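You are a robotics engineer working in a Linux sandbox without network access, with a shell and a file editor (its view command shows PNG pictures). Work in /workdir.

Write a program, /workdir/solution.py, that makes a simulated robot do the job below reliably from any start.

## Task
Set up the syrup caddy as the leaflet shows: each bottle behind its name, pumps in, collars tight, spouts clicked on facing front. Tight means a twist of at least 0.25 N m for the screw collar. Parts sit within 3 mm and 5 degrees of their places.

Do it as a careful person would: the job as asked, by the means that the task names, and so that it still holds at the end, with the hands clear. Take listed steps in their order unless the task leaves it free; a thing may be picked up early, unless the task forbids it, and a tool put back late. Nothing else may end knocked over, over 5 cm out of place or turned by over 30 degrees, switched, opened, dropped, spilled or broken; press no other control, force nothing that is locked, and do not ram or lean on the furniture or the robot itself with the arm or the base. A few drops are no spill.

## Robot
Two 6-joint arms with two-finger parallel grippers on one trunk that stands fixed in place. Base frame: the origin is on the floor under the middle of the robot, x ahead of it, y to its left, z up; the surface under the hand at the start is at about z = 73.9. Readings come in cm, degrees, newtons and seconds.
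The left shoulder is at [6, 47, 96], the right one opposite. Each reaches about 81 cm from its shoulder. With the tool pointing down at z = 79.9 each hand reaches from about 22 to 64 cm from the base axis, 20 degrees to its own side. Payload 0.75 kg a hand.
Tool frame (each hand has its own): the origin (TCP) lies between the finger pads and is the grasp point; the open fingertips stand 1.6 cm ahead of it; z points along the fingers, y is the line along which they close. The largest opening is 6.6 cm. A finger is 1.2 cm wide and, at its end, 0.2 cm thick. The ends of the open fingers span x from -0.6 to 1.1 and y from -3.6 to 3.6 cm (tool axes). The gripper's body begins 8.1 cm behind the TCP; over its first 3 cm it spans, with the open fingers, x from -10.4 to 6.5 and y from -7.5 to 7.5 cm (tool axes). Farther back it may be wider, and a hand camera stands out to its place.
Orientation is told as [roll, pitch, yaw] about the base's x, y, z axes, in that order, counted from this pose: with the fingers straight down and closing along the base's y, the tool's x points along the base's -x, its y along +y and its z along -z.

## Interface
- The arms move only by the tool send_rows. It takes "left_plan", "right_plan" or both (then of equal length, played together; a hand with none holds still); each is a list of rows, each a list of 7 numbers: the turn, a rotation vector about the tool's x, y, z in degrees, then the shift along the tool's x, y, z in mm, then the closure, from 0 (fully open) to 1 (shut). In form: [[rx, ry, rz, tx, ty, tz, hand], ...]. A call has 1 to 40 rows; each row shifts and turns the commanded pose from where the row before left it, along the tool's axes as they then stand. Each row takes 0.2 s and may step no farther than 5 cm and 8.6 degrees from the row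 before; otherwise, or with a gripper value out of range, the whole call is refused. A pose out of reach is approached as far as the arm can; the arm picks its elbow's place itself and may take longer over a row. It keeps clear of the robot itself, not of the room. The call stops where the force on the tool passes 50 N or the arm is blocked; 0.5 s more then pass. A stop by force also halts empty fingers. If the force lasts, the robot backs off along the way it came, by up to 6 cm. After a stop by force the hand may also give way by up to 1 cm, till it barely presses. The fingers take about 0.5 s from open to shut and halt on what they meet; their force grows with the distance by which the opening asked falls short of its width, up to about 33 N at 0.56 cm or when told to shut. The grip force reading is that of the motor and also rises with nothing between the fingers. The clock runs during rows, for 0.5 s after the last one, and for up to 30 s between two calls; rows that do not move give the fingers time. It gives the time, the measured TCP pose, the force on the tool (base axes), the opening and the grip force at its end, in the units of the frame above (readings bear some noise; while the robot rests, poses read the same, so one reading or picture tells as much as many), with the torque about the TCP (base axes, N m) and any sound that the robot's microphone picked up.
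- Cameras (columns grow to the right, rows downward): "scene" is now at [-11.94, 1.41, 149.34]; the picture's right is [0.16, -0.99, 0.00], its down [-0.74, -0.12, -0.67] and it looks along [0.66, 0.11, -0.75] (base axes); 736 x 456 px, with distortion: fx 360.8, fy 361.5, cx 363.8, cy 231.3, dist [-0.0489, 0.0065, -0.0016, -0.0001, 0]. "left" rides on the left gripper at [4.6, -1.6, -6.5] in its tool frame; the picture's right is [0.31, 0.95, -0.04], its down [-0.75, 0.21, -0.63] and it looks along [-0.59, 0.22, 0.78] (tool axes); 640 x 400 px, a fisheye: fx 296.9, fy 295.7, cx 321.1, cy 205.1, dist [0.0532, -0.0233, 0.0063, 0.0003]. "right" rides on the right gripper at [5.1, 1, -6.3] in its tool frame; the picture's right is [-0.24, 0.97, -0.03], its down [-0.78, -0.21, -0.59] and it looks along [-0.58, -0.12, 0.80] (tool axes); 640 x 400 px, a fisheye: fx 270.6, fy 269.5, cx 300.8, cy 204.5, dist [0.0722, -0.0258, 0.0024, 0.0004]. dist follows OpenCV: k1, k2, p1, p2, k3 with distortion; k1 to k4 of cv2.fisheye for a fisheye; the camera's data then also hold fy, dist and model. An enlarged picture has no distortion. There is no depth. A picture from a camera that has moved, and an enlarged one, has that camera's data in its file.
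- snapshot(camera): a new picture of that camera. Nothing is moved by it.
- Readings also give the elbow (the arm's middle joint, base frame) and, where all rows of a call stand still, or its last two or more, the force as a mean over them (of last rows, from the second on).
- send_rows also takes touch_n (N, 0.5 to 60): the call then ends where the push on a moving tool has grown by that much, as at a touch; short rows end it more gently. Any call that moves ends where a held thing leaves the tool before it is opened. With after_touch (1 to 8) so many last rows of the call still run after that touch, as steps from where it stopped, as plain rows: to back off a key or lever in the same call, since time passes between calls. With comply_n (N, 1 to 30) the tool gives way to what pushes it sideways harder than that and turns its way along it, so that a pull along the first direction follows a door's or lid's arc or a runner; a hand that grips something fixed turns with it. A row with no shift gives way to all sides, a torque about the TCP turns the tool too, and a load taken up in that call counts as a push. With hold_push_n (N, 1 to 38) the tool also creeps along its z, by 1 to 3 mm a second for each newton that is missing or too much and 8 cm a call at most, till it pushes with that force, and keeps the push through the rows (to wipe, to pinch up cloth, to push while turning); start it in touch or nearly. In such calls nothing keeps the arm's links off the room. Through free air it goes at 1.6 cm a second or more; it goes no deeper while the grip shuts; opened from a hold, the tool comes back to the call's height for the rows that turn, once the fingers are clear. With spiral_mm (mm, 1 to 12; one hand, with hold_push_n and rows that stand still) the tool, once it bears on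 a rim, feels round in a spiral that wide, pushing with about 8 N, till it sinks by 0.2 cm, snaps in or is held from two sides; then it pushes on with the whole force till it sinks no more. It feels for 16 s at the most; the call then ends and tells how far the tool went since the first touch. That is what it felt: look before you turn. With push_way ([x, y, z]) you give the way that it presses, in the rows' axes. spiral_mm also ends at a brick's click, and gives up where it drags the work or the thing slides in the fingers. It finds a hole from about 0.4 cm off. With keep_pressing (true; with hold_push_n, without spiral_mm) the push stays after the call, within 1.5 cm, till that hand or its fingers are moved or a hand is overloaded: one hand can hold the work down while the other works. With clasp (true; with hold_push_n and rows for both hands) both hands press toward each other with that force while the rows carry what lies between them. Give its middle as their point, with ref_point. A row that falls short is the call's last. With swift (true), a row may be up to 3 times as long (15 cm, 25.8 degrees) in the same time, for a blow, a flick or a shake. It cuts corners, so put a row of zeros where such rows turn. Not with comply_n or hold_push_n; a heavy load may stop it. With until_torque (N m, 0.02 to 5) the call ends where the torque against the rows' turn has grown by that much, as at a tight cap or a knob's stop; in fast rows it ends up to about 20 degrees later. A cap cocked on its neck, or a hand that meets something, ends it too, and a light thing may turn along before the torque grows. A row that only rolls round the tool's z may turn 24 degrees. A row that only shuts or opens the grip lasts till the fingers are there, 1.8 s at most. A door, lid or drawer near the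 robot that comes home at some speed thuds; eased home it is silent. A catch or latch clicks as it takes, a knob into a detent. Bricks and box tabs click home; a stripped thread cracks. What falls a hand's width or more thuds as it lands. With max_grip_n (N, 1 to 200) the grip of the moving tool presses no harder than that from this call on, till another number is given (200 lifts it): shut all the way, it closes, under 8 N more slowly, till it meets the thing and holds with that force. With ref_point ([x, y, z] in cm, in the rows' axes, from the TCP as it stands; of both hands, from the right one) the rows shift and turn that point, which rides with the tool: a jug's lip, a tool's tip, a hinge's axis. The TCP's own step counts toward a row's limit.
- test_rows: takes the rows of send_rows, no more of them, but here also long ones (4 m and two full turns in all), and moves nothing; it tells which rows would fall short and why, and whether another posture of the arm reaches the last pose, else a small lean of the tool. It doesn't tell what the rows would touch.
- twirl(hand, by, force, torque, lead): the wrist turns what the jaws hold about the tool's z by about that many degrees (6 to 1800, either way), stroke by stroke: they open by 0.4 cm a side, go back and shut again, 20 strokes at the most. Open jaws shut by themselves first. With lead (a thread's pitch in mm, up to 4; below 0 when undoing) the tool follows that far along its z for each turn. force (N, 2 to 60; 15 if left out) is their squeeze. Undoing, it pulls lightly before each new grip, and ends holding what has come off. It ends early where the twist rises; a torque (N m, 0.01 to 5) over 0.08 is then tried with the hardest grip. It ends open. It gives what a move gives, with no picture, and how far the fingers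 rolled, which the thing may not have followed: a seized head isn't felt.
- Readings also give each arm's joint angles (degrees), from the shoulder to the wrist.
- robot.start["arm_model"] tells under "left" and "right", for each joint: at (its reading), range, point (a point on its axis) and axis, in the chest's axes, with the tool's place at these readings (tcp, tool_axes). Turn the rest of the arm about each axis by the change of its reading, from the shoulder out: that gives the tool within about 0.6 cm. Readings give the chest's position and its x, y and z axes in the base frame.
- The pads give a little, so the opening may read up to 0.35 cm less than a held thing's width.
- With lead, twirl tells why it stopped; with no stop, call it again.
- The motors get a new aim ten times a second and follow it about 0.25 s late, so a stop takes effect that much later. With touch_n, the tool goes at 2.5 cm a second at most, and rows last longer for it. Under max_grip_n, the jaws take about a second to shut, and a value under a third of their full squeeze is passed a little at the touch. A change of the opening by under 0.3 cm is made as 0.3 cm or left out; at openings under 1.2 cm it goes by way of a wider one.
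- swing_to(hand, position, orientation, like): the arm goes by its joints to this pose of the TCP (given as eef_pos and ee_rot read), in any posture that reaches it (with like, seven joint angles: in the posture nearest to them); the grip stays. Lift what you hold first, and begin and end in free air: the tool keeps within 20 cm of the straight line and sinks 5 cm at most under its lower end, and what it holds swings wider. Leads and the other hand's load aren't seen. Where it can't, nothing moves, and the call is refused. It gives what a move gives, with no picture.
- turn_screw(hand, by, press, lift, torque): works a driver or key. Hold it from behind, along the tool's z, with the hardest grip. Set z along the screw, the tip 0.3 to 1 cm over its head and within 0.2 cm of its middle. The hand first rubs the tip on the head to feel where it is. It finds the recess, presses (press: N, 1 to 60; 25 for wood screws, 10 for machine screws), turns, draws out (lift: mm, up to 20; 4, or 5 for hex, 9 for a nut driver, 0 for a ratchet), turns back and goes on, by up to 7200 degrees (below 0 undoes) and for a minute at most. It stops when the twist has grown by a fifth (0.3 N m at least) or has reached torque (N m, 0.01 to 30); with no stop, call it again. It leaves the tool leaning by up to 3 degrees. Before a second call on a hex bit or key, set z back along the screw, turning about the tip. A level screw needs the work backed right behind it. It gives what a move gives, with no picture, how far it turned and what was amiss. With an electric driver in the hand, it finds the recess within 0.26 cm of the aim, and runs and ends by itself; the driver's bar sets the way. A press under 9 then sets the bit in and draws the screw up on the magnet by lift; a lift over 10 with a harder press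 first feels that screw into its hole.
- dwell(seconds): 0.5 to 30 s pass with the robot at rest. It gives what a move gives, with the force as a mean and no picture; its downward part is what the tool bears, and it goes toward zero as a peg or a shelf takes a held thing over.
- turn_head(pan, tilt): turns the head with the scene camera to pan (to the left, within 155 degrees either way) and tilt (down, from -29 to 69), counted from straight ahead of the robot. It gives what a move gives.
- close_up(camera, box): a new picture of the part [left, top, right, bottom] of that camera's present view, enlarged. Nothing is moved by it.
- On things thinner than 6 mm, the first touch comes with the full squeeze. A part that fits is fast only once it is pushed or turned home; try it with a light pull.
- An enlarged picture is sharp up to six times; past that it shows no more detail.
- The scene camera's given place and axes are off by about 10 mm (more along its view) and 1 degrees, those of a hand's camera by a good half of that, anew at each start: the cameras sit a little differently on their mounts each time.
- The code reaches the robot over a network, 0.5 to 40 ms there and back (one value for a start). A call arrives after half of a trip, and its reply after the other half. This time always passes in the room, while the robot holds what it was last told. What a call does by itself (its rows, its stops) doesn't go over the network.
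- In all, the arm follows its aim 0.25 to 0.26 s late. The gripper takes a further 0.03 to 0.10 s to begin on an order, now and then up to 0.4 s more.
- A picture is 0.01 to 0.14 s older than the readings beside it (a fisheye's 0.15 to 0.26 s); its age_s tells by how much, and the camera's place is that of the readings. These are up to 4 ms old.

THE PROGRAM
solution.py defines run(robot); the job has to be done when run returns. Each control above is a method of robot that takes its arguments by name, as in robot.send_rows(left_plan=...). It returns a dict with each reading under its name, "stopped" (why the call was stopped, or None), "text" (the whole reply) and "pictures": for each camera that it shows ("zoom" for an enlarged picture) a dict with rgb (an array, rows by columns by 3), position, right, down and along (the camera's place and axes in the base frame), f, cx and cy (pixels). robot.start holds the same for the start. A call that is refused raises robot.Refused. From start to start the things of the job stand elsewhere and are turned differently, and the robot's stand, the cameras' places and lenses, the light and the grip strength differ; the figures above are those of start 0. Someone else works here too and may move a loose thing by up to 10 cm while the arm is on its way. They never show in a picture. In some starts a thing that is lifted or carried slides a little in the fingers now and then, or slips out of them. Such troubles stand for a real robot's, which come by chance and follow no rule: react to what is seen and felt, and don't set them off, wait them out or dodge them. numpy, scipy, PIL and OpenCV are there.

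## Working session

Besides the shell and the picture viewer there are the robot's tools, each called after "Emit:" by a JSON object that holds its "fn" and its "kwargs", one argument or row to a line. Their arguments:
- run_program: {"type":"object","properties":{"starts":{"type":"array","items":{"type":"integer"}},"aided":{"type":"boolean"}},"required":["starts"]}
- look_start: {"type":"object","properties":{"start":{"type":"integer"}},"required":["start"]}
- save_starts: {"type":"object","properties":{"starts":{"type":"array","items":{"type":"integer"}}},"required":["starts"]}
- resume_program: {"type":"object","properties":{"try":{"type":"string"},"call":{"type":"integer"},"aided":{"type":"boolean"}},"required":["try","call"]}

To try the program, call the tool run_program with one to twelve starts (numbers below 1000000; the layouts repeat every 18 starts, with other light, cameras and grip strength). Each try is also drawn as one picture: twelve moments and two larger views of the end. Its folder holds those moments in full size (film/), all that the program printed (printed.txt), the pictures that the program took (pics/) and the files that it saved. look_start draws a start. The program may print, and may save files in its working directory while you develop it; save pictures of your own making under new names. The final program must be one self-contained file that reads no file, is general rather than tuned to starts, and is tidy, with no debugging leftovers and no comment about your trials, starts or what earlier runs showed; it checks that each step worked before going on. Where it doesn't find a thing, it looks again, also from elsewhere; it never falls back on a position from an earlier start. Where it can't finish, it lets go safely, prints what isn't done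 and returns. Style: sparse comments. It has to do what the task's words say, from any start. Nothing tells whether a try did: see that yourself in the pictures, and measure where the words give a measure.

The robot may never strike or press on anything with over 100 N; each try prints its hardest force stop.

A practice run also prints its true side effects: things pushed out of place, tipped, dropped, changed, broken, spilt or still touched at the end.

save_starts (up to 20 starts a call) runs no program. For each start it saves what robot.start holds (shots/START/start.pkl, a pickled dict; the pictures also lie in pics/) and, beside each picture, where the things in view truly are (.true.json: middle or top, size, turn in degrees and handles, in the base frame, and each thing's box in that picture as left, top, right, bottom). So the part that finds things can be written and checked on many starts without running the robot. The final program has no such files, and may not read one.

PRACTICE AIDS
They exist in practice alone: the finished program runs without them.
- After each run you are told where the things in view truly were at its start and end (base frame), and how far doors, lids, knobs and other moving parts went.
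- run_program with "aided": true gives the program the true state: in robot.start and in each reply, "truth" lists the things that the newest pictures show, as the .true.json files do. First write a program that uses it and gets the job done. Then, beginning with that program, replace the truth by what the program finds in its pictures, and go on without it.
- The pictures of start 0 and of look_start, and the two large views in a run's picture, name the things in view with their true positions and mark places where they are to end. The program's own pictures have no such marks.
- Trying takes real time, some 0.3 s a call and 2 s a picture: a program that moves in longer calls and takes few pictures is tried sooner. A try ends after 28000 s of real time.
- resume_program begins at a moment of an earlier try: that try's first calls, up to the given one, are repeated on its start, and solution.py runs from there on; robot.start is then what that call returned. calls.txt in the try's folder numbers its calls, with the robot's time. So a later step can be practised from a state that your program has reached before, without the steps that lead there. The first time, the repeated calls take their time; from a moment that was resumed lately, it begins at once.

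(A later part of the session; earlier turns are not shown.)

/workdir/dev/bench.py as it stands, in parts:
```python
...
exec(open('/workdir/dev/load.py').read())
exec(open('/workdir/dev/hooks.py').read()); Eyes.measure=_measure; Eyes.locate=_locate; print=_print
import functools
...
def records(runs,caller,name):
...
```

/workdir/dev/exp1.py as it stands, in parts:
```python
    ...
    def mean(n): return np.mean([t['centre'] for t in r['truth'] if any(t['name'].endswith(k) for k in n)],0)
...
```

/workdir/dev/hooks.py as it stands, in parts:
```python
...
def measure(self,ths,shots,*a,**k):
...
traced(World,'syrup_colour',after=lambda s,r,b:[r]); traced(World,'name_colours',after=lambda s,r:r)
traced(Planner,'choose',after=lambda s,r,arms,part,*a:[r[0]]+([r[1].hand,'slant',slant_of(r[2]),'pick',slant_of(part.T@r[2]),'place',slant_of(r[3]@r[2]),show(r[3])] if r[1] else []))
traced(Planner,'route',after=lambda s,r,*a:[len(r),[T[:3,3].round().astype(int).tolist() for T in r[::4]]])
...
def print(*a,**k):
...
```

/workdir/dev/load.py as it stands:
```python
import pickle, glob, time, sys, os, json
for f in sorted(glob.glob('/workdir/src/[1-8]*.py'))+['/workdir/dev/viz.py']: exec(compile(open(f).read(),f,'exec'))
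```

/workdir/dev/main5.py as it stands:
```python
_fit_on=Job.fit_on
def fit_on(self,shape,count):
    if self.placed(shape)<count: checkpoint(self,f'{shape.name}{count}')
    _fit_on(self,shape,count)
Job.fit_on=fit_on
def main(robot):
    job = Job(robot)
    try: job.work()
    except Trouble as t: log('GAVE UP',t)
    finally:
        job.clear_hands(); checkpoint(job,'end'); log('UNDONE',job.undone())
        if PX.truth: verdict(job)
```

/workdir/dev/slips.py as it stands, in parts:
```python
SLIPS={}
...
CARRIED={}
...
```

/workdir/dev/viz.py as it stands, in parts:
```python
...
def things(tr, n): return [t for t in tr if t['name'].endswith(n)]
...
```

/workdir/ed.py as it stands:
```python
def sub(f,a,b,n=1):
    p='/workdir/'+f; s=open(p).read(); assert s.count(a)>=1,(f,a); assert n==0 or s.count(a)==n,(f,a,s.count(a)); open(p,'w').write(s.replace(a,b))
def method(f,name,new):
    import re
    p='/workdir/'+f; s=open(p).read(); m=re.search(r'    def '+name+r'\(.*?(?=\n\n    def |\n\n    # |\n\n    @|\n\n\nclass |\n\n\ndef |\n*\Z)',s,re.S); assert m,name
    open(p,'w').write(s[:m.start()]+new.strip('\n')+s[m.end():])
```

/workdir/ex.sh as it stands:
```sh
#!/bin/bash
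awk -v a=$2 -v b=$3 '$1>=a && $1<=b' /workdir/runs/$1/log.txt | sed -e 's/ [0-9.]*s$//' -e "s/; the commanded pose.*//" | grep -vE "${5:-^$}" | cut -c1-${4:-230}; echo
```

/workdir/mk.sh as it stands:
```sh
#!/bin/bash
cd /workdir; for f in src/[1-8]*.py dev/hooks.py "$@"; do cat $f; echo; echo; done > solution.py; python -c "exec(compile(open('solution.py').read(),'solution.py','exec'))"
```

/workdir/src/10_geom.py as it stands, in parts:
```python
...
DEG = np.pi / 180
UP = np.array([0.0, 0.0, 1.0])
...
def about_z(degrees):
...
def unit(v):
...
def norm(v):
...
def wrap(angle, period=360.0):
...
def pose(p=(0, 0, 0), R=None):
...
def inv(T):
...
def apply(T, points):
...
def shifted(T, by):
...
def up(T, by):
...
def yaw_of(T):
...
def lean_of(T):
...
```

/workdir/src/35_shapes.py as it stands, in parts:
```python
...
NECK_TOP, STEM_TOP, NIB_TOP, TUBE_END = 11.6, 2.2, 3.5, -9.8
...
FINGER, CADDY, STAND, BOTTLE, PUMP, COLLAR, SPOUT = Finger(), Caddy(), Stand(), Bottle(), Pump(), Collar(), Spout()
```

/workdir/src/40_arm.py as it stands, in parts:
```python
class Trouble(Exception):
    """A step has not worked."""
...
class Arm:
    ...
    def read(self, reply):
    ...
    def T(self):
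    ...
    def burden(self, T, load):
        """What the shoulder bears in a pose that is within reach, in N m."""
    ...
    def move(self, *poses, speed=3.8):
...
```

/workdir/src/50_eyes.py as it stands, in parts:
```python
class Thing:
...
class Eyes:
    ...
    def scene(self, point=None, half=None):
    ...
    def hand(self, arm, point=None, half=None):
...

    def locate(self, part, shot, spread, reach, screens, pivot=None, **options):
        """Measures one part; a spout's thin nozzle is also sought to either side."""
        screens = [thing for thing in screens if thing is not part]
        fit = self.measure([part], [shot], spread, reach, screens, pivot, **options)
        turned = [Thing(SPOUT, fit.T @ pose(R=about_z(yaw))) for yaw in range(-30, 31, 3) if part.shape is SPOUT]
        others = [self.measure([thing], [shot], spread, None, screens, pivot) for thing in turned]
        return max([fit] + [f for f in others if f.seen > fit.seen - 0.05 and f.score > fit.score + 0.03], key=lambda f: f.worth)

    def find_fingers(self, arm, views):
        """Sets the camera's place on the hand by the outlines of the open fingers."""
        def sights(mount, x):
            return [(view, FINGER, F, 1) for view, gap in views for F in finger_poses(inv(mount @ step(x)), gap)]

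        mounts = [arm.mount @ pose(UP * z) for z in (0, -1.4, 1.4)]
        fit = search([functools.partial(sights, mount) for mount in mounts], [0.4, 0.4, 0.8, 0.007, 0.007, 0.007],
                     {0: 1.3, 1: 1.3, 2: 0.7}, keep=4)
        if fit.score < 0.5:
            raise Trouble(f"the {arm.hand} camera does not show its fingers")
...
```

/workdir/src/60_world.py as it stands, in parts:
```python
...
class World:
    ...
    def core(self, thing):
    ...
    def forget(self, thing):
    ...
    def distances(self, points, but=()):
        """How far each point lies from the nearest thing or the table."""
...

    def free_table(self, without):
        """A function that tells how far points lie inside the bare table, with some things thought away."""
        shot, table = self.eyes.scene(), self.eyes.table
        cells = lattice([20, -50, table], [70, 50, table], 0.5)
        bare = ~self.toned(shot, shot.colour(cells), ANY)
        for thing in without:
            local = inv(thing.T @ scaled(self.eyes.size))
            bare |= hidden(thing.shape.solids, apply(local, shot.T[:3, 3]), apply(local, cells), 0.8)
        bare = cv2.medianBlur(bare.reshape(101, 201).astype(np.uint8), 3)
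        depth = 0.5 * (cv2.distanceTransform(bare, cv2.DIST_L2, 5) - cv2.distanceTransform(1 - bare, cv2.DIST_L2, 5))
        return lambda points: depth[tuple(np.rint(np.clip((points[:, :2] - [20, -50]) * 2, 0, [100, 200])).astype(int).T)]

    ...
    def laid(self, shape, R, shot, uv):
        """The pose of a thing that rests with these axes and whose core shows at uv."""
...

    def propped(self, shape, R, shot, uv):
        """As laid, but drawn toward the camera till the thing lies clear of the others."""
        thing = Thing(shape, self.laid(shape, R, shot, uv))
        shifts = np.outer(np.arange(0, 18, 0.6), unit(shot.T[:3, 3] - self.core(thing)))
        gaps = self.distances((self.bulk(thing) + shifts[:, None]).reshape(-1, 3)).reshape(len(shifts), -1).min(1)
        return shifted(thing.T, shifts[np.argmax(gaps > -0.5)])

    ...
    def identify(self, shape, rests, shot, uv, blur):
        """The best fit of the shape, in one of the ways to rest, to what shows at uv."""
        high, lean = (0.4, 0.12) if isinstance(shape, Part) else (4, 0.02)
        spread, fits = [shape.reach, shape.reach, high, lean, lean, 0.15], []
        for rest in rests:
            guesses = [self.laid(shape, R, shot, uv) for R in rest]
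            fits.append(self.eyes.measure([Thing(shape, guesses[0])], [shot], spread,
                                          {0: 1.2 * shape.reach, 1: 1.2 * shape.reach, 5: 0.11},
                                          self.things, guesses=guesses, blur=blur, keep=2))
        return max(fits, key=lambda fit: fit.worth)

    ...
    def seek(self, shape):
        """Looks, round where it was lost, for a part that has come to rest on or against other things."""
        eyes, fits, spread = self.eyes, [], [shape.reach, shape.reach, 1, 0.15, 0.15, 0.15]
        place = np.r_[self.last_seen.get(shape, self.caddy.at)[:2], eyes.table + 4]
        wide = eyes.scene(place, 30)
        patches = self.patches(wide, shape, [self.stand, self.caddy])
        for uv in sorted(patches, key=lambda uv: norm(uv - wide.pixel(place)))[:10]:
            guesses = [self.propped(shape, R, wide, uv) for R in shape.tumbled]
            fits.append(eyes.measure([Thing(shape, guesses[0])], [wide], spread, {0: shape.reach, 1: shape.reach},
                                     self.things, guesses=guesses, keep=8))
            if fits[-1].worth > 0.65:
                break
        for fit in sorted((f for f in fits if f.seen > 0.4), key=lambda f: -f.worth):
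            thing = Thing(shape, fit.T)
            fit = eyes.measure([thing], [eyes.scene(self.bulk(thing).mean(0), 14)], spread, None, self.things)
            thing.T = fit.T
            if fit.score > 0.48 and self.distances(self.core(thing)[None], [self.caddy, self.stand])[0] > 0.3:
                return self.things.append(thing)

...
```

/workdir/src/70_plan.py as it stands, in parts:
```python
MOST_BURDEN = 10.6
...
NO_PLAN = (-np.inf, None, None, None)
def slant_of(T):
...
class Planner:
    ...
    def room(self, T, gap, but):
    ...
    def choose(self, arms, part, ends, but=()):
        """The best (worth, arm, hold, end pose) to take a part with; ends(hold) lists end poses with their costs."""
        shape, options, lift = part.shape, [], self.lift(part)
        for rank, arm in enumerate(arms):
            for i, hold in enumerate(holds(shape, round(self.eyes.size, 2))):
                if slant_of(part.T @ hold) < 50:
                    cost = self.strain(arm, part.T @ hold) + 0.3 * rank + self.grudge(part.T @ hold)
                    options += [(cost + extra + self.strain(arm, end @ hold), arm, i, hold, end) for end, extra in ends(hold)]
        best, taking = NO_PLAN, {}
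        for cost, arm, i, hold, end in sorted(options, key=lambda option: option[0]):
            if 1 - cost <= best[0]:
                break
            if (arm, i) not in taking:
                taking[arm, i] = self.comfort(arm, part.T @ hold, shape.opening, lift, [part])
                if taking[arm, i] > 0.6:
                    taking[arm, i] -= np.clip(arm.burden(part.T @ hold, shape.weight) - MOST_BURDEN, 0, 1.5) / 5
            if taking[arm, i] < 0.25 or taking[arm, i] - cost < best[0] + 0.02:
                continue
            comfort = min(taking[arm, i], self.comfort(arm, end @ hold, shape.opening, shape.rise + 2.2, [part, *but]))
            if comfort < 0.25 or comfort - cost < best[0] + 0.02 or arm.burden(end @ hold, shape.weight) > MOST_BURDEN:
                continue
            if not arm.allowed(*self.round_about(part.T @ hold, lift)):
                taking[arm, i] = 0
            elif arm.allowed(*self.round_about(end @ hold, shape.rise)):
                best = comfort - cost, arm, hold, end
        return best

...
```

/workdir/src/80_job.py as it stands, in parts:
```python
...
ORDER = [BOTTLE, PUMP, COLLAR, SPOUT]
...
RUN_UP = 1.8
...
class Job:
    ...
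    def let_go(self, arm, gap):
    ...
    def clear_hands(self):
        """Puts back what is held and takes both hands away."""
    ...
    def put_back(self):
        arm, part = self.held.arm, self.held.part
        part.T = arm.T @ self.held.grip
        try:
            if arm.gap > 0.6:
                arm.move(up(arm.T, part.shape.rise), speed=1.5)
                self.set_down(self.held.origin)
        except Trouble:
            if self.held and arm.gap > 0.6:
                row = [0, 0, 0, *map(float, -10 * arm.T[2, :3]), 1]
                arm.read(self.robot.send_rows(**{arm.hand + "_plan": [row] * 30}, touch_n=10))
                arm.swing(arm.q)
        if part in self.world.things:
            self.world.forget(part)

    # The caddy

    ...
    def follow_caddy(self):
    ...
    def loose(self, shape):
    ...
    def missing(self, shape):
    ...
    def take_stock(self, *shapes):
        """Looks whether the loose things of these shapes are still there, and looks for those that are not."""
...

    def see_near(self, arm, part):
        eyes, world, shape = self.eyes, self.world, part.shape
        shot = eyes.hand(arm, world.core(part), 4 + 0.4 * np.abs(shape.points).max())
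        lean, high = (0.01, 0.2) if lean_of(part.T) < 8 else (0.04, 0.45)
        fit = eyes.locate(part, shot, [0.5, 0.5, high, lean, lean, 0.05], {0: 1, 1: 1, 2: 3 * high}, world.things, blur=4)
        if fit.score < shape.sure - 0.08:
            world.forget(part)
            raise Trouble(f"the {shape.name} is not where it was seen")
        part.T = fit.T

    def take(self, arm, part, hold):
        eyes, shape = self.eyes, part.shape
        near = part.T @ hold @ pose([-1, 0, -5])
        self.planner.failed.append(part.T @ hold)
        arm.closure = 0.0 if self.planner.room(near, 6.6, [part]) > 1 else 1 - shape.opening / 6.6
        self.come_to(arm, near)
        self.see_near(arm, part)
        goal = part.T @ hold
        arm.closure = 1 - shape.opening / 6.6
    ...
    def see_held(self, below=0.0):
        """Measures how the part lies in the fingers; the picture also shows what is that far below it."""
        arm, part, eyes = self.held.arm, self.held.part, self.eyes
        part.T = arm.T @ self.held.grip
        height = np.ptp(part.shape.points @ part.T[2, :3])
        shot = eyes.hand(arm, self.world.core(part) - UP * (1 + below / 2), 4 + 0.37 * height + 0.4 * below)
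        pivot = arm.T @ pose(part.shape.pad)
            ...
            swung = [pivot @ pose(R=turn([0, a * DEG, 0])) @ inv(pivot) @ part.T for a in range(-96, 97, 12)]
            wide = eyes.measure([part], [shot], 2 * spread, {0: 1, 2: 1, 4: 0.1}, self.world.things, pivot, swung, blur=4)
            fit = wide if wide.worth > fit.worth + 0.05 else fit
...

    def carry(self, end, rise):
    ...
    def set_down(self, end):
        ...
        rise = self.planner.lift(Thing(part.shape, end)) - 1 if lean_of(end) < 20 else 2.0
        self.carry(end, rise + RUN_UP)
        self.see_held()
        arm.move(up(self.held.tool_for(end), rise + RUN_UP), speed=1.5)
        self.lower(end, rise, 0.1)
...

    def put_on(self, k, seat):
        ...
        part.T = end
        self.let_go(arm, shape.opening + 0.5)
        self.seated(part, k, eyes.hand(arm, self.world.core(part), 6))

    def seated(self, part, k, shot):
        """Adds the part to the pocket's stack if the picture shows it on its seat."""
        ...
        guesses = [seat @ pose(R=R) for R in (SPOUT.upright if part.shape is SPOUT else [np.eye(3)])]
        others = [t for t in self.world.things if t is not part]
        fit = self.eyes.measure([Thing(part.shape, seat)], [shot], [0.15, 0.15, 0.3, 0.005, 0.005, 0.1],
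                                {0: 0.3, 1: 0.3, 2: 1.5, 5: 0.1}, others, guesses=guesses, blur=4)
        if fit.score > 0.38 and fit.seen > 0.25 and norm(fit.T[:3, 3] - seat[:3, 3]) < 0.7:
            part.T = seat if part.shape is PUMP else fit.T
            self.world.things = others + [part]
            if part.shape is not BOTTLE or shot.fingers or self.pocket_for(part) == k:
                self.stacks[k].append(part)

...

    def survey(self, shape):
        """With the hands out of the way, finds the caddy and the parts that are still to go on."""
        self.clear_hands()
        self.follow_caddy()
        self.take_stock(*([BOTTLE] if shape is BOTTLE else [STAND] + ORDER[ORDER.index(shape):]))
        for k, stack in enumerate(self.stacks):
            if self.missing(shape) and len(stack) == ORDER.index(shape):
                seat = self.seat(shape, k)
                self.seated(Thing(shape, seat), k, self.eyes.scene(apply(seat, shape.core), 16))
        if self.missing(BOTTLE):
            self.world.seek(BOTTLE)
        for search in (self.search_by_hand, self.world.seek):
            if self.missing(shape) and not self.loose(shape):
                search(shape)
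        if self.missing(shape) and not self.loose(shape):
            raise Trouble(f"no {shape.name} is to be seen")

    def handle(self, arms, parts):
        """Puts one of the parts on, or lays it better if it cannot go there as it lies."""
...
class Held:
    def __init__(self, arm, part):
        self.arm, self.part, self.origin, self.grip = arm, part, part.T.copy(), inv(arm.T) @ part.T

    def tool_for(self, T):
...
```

```bash
cd /workdir && ./ex.sh 034_start221 218 252 200 "settle|route|refresh|colour|scan|CHECK"; ./ex.sh 034_start221 326 343 200 "settle|refresh|colour|scan|CHECK"; ./ex.sh 034_start224 352 385 200 "settle|route|refresh|colour|scan|CHECK"
```

```text
218 confirm bottle True [42.62 1.57 76.61] yaw -91.2 lean 90.0 | true [43.4 -4.7 73.9] yaw 0 tilt 90 218
226 choose 0.21 right slant 45.0 pick 47.27 place 45.0 [29.82 -14.7 74.64] yaw -179.2 lean 0.0
226 TAKE
230 see see_near bottle 1 [230] sc 0.72 seen 1.00 x [0.7 -0. -0.47] [0.1 -1.2 -0.4] [43.39 1.57 76.15] yaw -90.4 lean 90.0 | true [43.4 -4.7 73.9] yaw 0 tilt 90
234 glide [[0 4 1] [9 0 10] [-7 2 3]]
235 jaws 0 2.25
237 see see_held bottle 1 [237] sc 0.53 seen 0.78 x [0.02 0.06 -0. ] [0.7 1.3 1.2] [43.46 1.6 86.52] yaw -92.8 lean 88.6 | true [43.2 -4.8 82.9] yaw 2 tilt 83
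237 see see_held bottle 1 [237] sc 0.52 seen 0.78 x [0.05 0.07 -0. ] [1.6 3.7 -0.5] [43.23 1.56 86.13] yaw -89.8 lean 86.5 | true [43.2 -4.8 82.9] yaw 2 tilt 83
237 PUT_ON 0
239 see see_held bottle 1 [239] sc 0.60 seen 0.77 x [-0.02 -0.02 0.04] [0.1 0.7 0.6] [29.48 -14.81 80.62] yaw -179.6 lean 1.4 | true [29.3 -15.2 80.6] yaw -82 tilt 7
239 see put_on caddy 1 [239] sc 0.67 seen 0.45 x [0.13 0.13 0.03] [0. 0. -0.2] [29.85 -7.15 73.75] yaw 0.6 lean 0.0 | true [30. -7.9 73.9] yaw 0 tilt 0
247 glide [[-5 -4 20] [-3 -2 -1] [9 9 1] [3 1 32] [15 -1 117]]
247 lower False [0.13 0.2 3.6 ] [-0.3 -3.8 17. ]
249 see see_held bottle 1 [249] sc 0.60 seen 0.78 x [0.01 0. -0.01] [0.1 -0.1 -0.1] [29.77 -14.49 80.63] yaw -179.3 lean 0.6 | true [29.5 -14.9 80.7] yaw -81 tilt 6
249 see put_on caddy 1 [249] sc 0.67 seen 0.43 x [0.1 0.15 0.02] [0. 0. -0.2] [29.82 -7.12 73.75] yaw 0.6 lean 0.0 | true [30. -7.9 73.9] yaw 0 tilt 0

329 see see_near bottle 1 [329] sc 0.62 seen 1.00 x [-0.5 -0.19 -0.07] [-0.7 0.1 0.3] [49.58 28.23 78. ] yaw 42.6 lean 102.6 | true [54.1 31.5 73.4] yaw 77 tilt 101
333 glide [[-15 -18 2] [-13 7 -10] [13 2 18]]
335 jaws 0 2.37
337 see see_held bottle 1 [337] sc 0.29 seen 0.61 x [-0.11 -0.03 0.08] [-0.9 -0.1 1.1] [49.3 28.23 88.67] yaw 40.4 lean 102.9 | true [54.4 31.1 79.6] yaw -151 tilt 63
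337 see see_held bottle 1 [337] sc 0.72 seen 0.64 x [-0.46 0.05 0.07] [-3.6 -8.6 2.8] [50.53 27.95 81.96] yaw 42.7 lean 63.8 | true [54.4 31.1 79.6] yaw -151 tilt 63
337 SET_DOWN
337 route 28 [[54, 36, 88], [44, 36, 88], [39, 29, 88], [35, 21, 88], [31, 12, 88], [27, 3, 88], [36, 3, 88]]
340 see see_held bottle 1 [340] sc 0.42 seen 0.65 x [-0.23 -0.01 0.17] [1.4 3.4 -0.6] [47.08 0.62 81.74] yaw 163.4 lean 99.2 | true [42.1 1.2 73.8] yaw -68 tilt 73
340 see see_held bottle 1 [340] sc 0.53 seen 0.74 x [-0.2 -0. 0.41] [0.9 -5.4 3. ] [46.9 0.57 76.56] yaw 159.3 lean 72.0 | true [42.1 1.2 73.8] yaw -68 tilt 73
341 send_rows {'left hand out of reach, approached as far as the arm can': "row 11 (row 11: the arm would meet the robot's body; short by 0.1 cm and 3.0 degrees)"}
342 PRINT add_part: the left arm was stopped: out of reach
343 SET_DOWN

357 choose 0.22 right slant 45.0 pick 46.48 place 45.0 [30.57 -15.35 74.89] yaw -179.3 lean 0.0
357 TAKE
361 see see_near bottle 1 [361] sc 0.70 seen 1.00 x [0.66 0.01 -0.71] [0.7 -1.2 0.6] [43.76 1.24 76.43] yaw -99.2 lean 90.1 | true [42.7 -4.5 73.9] yaw 81 tilt 90
365 glide [[-14 7 7] [2 3 1] [8 -2 -1]]
366 jaws 0 2.32
368 see see_held bottle 1 [368] sc 0.54 seen 0.77 x [0. -0.07 0.09] [0.4 1.1 0.9] [44.11 1.33 87.07] yaw -101.2 lean 89.0 | true [42.7 -4.4 83.7] yaw -41 tilt 86
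368 see see_held bottle 1 [368] sc 0.58 seen 0.77 x [0.02 -0.06 0.15] [3.7 -6.8 -4.7] [43.75 1.38 86.31] yaw -93.0 lean 85.2 | true [42.7 -4.4 83.7] yaw -41 tilt 86
368 PUT_ON 0
370 see see_held bottle 1 [370] sc 0.58 seen 0.78 x [-0.01 -0.01 0.02] [0.8 0.2 -0.2] [30.22 -15.35 80.94] yaw -178.6 lean 0.9 | true [29.8 -15.2 80.8] yaw -172 tilt 3
370 see put_on caddy 1 [370] sc 0.62 seen 0.47 x [-0.06 0.23 0.06] [0. 0. -0.] [30.42 -7.52 74.01] yaw 0.7 lean 0.0 | true [30.3 -7.8 73.9] yaw 0 tilt 0
378 glide [[-14 -2 9] [2 2 -1] [-4 5 5] [4 3 39] [11 -3 127]]
378 lower False [0.08 0.17 3.76] [-3.6 -5.7 18.6]
380 see see_held bottle 1 [380] sc 0.59 seen 0.78 x [-0. -0. 0.] [0.6 -0. -0.4] [30.12 -14.98 81.17] yaw -178.6 lean 0.3 | true [29.7 -14.8 81.1] yaw -173 tilt 3
380 see put_on caddy 1 [380] sc 0.63 seen 0.46 x [-0.08 0.23 0.06] [0. 0. 0.1] [30.4 -7.53 74.01] yaw 0.8 lean 0.0 | true [30.3 -7.8 73.9] yaw 0 tilt 0
```

```bash
cd /workdir && python dev/ov.py 034_start221 1 0.75 239 && cp pics/a.png pics/b.png && python dev/ov.py 034_start224 1 0.75 370 && python mont.py pics/c.png 2 pics/b.png pics/a.png
```

```text
(no output)
```

View /workdir/pics/c.png

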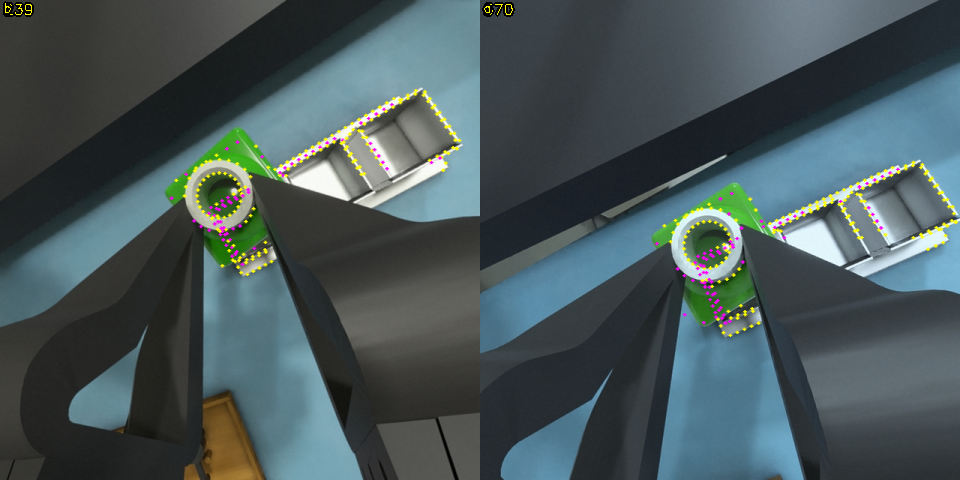

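```bash
cd /workdir && cat > t2.py <<'E'
exec(open('/workdir/dev/bench.py').read())
from multiprocessing import Pool
R=[r for r in records(['034','031'],'see_held','bottle') if len(r[4])==4 and r[6]]
def one(i):
    run,e,ths,shots,a,k,truth=R[i]; part=ths[0]; spread,reach,screens,pivot=a
    screens=[t for t in screens if t is not part]
    f=e.measure([part],shots,spread,reach,screens,pivot)
    t0=time.process_time()
    best=f
    for yaw in range(-12,13,4):
        th=Thing(BOTTLE,f.T@pose(R=about_z(yaw)))
        g=e.measure([th],shots,spread*[1,1,1,2,1,2],{3:.12,4:.12},screens,pose(apply(f.T,UP*11.3*e.size),f.T[:3,:3]),keep=2)
        if g.worth>best.worth and g.score>f.score+.02: best=g
    t=min(truth,key=lambda t:norm(np.array(t['centre'])-apply(f.T,UP*5.8)))
    def err(f): return (lean_of(f.T)-t['tilt'], wrap(yaw_of(f.T)-t['yaw'],90) if t['tilt']<20 else 0)
    return run[-3:],shots[0].n,t['tilt'],f.score,*err(f),best.score,*err(best),time.process_time()-t0
with Pool(12) as p: out=p.map(one,range(len(R)))
A=np.array([o[3:] for o in out]); ok=A[:,0]>.4
print(len(out),np.abs(A[ok]).mean(0))
for o in out:
    if o[3]>.4 and max(abs(o[4]),abs(o[5]),abs(o[7]),abs(o[8]))>2.6: print(*o[:3],np.array(o[3:9]).round(2))
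E
python t2.py
```

```text
124 [0.6  1.13 1.01 0.62 0.66 0.45 0.29]
221 200 93 [ 0.5  -2.66  0.    0.53 -0.43  0.  ]
221 237 83 [ 0.53  5.61  0.    0.62 -0.34  0.  ]
221 239 7 [ 0.6  -5.56 -7.59  0.67 -0.5   2.53]
221 249 6 [ 0.6  -5.42 -8.29  0.69 -0.4   1.49]
221 257 6 [ 0.62 -5.51 -7.25  0.68 -0.42  2.62]
221 265 6 [ 0.58 -5.1  -7.4   0.68 -0.27  2.53]
221 340 73 [ 0.42 26.21  0.    0.47 21.36  0.  ]
222 383 14 [ 0.63 -3.86  5.65  0.67 -0.78  0.09]
224 332 95 [ 0.5  -4.69  0.    0.54 -2.07  0.  ]
224 368 86 [0.54 3.01 0.   0.61 2.21 0.  ]
224 370 3 [ 0.58 -2.06 -6.6   0.67  1.35 -0.04]
224 380 3 [ 0.59 -2.68 -5.64  0.67  0.92  0.4 ]
224 390 3 [ 0.6  -2.29 -5.45  0.66  0.73 -0.23]
224 398 2 [ 0.6  -1.75 -5.11  0.67  0.7  -0.46]
224 446 3 [ 0.6  -2.01 -5.7   0.66  0.91 -0.09]
225 272 51 [0.55 2.63 0.   0.58 1.4  0.  ]
226 334 86 [0.5  3.01 0.   0.56 0.24 0.  ]
226 336 3 [ 0.52 -2.27 -5.82  0.58 -1.46 -1.49]
226 346 2 [ 0.52 -1.01 -4.26  0.58  0.32  0.97]
227 278 13 [ 0.49 -2.39  5.95  0.64 -0.67 -0.66]
```

```bash
cd /workdir && cat > t.py <<'E'
from ed import *
J='src/80_job.py'; W='src/60_world.py'; P='src/70_plan.py'; S='src/35_shapes.py'; E='src/50_eyes.py'
method(E,'locate','''
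    def locate(self, part, shot, spread, reach, screens, pivot=None, **options):
        """Measures one part; a spout's thin nozzle and a held bottle's body are also sought to the sides."""
        screens = [thing for thing in screens if thing is not part]
        fit = self.measure([part], [shot], spread, reach, screens, pivot, **options)
        if part.shape is SPOUT:
            yaws, reach = range(-30, 31, 3), None
        elif part.shape is BOTTLE and pivot is not None:
            yaws, reach = range(-12, 13, 4), {3: 0.12, 4: 0.12}
            spread, pivot = [0.2, 0.2, 0.3, 0.07, 0.07, 0.1], fit.T @ pose(UP * NECK_TOP * self.size)
        else:
            return fit
        turned = [Thing(part.shape, fit.T @ pose(R=about_z(yaw))) for yaw in yaws]
        others = [self.measure([thing], [shot], spread, reach, screens, pivot, keep=2) for thing in turned]
        better = [f for f in others if f.seen > fit.seen - 0.05 and f.score > fit.score + 0.03]
        return max([fit] + better, key=lambda f: f.worth)
''')
sub(J,"wide = eyes.measure([part], [shot], 2 * spread, {0: 1, 2: 1, 4: 0.1}, self.world.things, pivot, swung, blur=4)",
      "wide = eyes.locate(part, shot, 2 * spread, {0: 1, 2: 1, 4: 0.1}, self.world.things, pivot, guesses=swung, blur=4)")
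sub(W,'''    def propped(self, shape, R, shot, uv):
        """As laid, but drawn toward the camera till the thing lies clear of the others."""
        thing = Thing(shape, self.laid(shape, R, shot, uv))
''','''    def propped(self, shape, T, shot, but=()):
        """The pose T, drawn toward the camera till the thing lies clear of the others."""
        thing = Thing(shape, T)
''')
sub(W,".reshape(-1, 3)).reshape(len(shifts), -1)",".reshape(-1, 3), but).reshape(len(shifts), -1)")
sub(W,"shifted(thing.T, shifts[","shifted(T, shifts[")
sub(W,"self.propped(shape, R, wide, uv)","self.propped(shape, self.laid(shape, R, wide, uv), wide)")
sub(W,'''            guesses = [self.laid(shape, R, shot, uv) for R in rest]
''','''            guesses = [self.laid(shape, R, shot, uv) for R in rest]
            if isinstance(shape, Part) and norm((guesses[0][:3, 3] - self.caddy.at)[:2]) < 14:
                guesses = [self.propped(shape, T, shot, [t for t in self.things if t is not self.caddy]) for T in guesses]
''')
method(J,'see_near','''
    def see_near(self, arm, part):
        eyes, world, shape = self.eyes, self.world, part.shape
        shot = eyes.hand(arm, world.core(part), 4 + 0.4 * np.abs(shape.points).max())
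        lean, high = (0.01, 0.2) if lean_of(part.T) < 8 else (0.04, 0.45)
        spread, reach = [0.5, 0.5, high, lean, lean, 0.05], {0: 1, 1: 1, 2: 3 * high}
        fit = eyes.locate(part, shot, spread, reach, world.things, blur=4)
        if fit.score > shape.sure - 0.08:
            part.T = fit.T
            return
        along_sight = [shifted(part.T, d * unit(eyes.whole.T[:3, 3] - part.at)) for d in (-6, -4, -2, 2, 4, 6)]
        fit = eyes.locate(part, shot, spread, reach, world.things, guesses=along_sight, blur=4)
        if fit.score > 0.55 and fit.seen > 0.5 and world.is_free(fit.T, shape, [part]):
            part.T = fit.T
        else:
            world.forget(part)
        raise Trouble(f"the {shape.name} is not where it was seen")
''')
sub(W,"self.distances(self.core(thing)[None], [self.caddy, self.stand])[0] > 0.3:","self.is_free(fit.T, shape):")
sub(W,"    def free_table(self",'''    def is_free(self, T, shape, but=()):
        """Whether no other part is known where the core of this one would be."""
        return self.distances(self.core(Thing(shape, T))[None], [self.caddy, self.stand, *but])[0] > 0.3

    def free_table(self''')
method(J,'survey','''
    def survey(self, shape):
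        """With the hands out of the way, finds the caddy and the parts that are still to go on."""
        self.clear_hands()
        self.follow_caddy()
        for k, stack in enumerate(self.stacks):
            if self.missing(shape) and len(stack) == ORDER.index(shape):
                seat = self.seat(shape, k)
                self.seated(Thing(shape, seat), k, self.eyes.scene(apply(seat, shape.core), 16))
        self.take_stock(*([BOTTLE] if shape is BOTTLE else [STAND] + ORDER[ORDER.index(shape):]))
        if self.missing(BOTTLE):
            self.world.seek(BOTTLE)
        for search in (self.search_by_hand, self.world.seek):
            if self.missing(shape) and not self.loose(shape):
                search(shape)
        if self.missing(shape) and not self.loose(shape):
            raise Trouble(f"no {shape.name} is to be seen")
''')
sub(J,'''        self.carry(end, rise + RUN_UP)
        self.see_held()
        arm.move(''','''        self.carry(self.held.as_swung(end), rise + RUN_UP)
        self.see_held()
        end = self.held.as_swung(end)
        arm.move(''')
sub(J,'''        self.arm, self.part, self.origin, self.grip = arm, part, part.T.copy(), inv(arm.T) @ part.T
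''','''        self.arm, self.part, self.origin = arm, part, part.T.copy()
        self.grip = self.first_grip = inv(arm.T) @ part.T
''')
s=open('/workdir/'+J).read().rstrip('\n')+'''

    def as_swung(self, end):
        """A part that has swung far in the fingers is set down as it hangs, so that the hand keeps its room."""
        T, points = end @ inv(self.first_grip) @ self.grip, self.part.shape.points
        if T[:3, 2] @ end[:3, 2] > np.cos(15 * DEG):
            return end
        return up(T, apply(end, points)[:, 2].min() - apply(T, points)[:, 2].min())
'''
open('/workdir/'+J,'w').write(s)
sub(P,'''                if taking[arm, i] > 0.6:
                    taking[arm, i] -= np.clip(arm.burden(part.T @ hold, shape.weight) - MOST_BURDEN, 0, 1.5) / 5
''','''                excess = max(arm.burden(part.T @ hold, shape.weight) - MOST_BURDEN, 0) if taking[arm, i] > 0 else 0
                if excess > 0.3 and arm is not nearest:
                    taking[arm, i] = 0
                elif taking[arm, i] > 0.6:
                    taking[arm, i] -= min(excess, 1.5) / 5
''')
sub(P,'''        best, taking = NO_PLAN, {}
''','''        best, taking = NO_PLAN, {}
        nearest = min(self.eyes.arms, key=lambda arm: norm(self.world.core(part) - arm.chain.shoulder))
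''')
sub('dev/hooks.py',"'place',slant_of(r[3]@r[2]),","'place',slant_of(r[3]@r[2]),'burden',r[1].burden(part.T@r[2],part.shape.weight),r[1].burden(r[3]@r[2],part.shape.weight),")
E
python t.py; ./ex.sh 034_start227 188 201 200 "settle|refresh|colour|scan|CHECK|glide";  ./ex.sh 034_start227 262 276 200 "settle|refresh|colour|scan|CHECK|glide"; ./ex.sh 034_start224 290 300 200 "refresh|colour|scan|CHECK"
```

```text
191 see see_near bottle 1 [191] sc 0.63 seen 0.55 x [-0.11 -0.1 0.06] [-0.2 -0.1 -0.2] [40.89 16.02 74.48] yaw 47.0 lean 0.2 | true [40.9 16. 74.6] yaw 137 tilt 0
196 jaws 0 2.65
198 see see_held bottle 1 [198] sc 0.51 seen 0.60 x [-0.03 0.03 -0.15] [-0.8 -1.6 -0.2] [40.91 15.96 75.81] yaw 47.8 lean 0.5 | true [40.9 15.9 75.6] yaw 137 tilt 1
198 see see_held bottle 1 [198] sc 0.53 seen 0.60 x [-0.03 0.03 -0.15] [-1.1 -1.6 -0.2] [40.89 15.98 75.81] yaw 47.9 lean 0.5 | true [40.9 15.9 75.6] yaw 137 tilt 1
198 PUT_ON 0
198 route 20 [[41, 16, 90], [41, 9, 92], [40, -1, 92], [40, -9, 93], [37, -16, 94]]
199 send_rows {'stopped': 'stopped in row 10 (right hand): the arm was blocked
200 PRINT add_part: the right arm was stopped: stopped in row 10 (right hand): the arm was blocked
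201 SET_DOWN
201 route 1 [[41, 16, 91]]

262 choose -0.13 right slant 45.0 pick 44.92 place 45.0 [30.31 -15.62 75.5 ] yaw -1.1 lean 0.0
262 TAKE
266 see see_near bottle 1 [266] sc 0.61 seen 0.55 x [-0.11 -0.11 0.01] [-0.2 -0. -0.3] [40.85 17.16 74.43] yaw 50.0 lean 0.2 | true [40.9 17.2 74.6] yaw 140 tilt 0
271 jaws 0 2.55
273 see see_held bottle 1 [273] sc 0.55 seen 0.59 x [-0.03 -0.02 -0.01] [0.1 -0.1 -0.1] [40.67 16.74 75.13] yaw 49.7 lean 1.3 | true [40.7 16.8 75. ] yaw 140 tilt 1
273 PUT_ON 0
273 route 20 [[41, 17, 90], [41, 10, 92], [40, 0, 92], [39, -9, 93], [37, -16, 95]]
274 send_rows {'stopped': 'stopped in row 28 (right hand): the arm was blocked
275 PRINT add_part: the right arm was stopped: stopped in row 28 (right hand): the arm was blocked
276 SET_DOWN
276 route 8 [[40, 3, 91], [40, 12, 91]]

294 see see_near bottle 1 [294] sc 0.59 seen 1.00 x [0.11 -0.11 -0.17] [0.1 -0.4 0.3] [40.45 -13.23 76.31] yaw 25.7 lean 89.8 | true [45.3 -10.7 73.9] yaw -154 tilt 90
298 glide [[-2 -3 -7] [-10 -8 4] [14 14 -9]]
299 settle [-0.06 0.01 -0.02]
300 jaws 0 4.21
300 PRINT add_part: the fingers missed the bottle
```

```bash
cd /workdir && grep -c "as_swung" src/80_job.py && cat > t.py <<'E'
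from ed import *
J='src/80_job.py'
sub(J,'''        self.let_go(arm, shape.opening + 0.5)
''','''        self.world.forget(part)
        self.let_go(arm, shape.opening + 0.5)
''')
sub(J,'''        others = [t for t in self.world.things if t is not part]
        fit = self.eyes.measure([Thing(part.shape, seat)], [shot], [0.15, 0.15, 0.3, 0.005, 0.005, 0.1],
                                {0: 0.3, 1: 0.3, 2: 1.5, 5: 0.1}, others, guesses=guesses, blur=4)
        if fit.score > 0.38 and fit.seen > 0.25 and norm(fit.T[:3, 3] - seat[:3, 3]) < 0.7:
            part.T = seat if part.shape is PUMP else fit.T
            self.world.things = others + [part]
''','''        fit = self.eyes.measure([Thing(part.shape, seat)], [shot], [0.15, 0.15, 0.3, 0.005, 0.005, 0.1],
                                {0: 0.3, 1: 0.3, 2: 1.5, 5: 0.1}, self.world.things, guesses=guesses, blur=4)
        shown = fit.score > 0.38 and fit.seen > 0.25 and norm(fit.T[:3, 3] - seat[:3, 3]) < 0.7
        if shown or k in self.clicked:
            part.T = fit.T if shown and part.shape is not PUMP else seat
            self.world.things.append(part)
''')
E
python t.py; cat > dev/s3.py <<'E'
SLIPS.update({221:{('bottle',1):0.85,('bottle',4):0.7},228:{('bottle',1):0.95,('bottle',3):0.7}})
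E
./mk.sh dev/main5.py dev/slips.py dev/s3.py
```

```text
3
```

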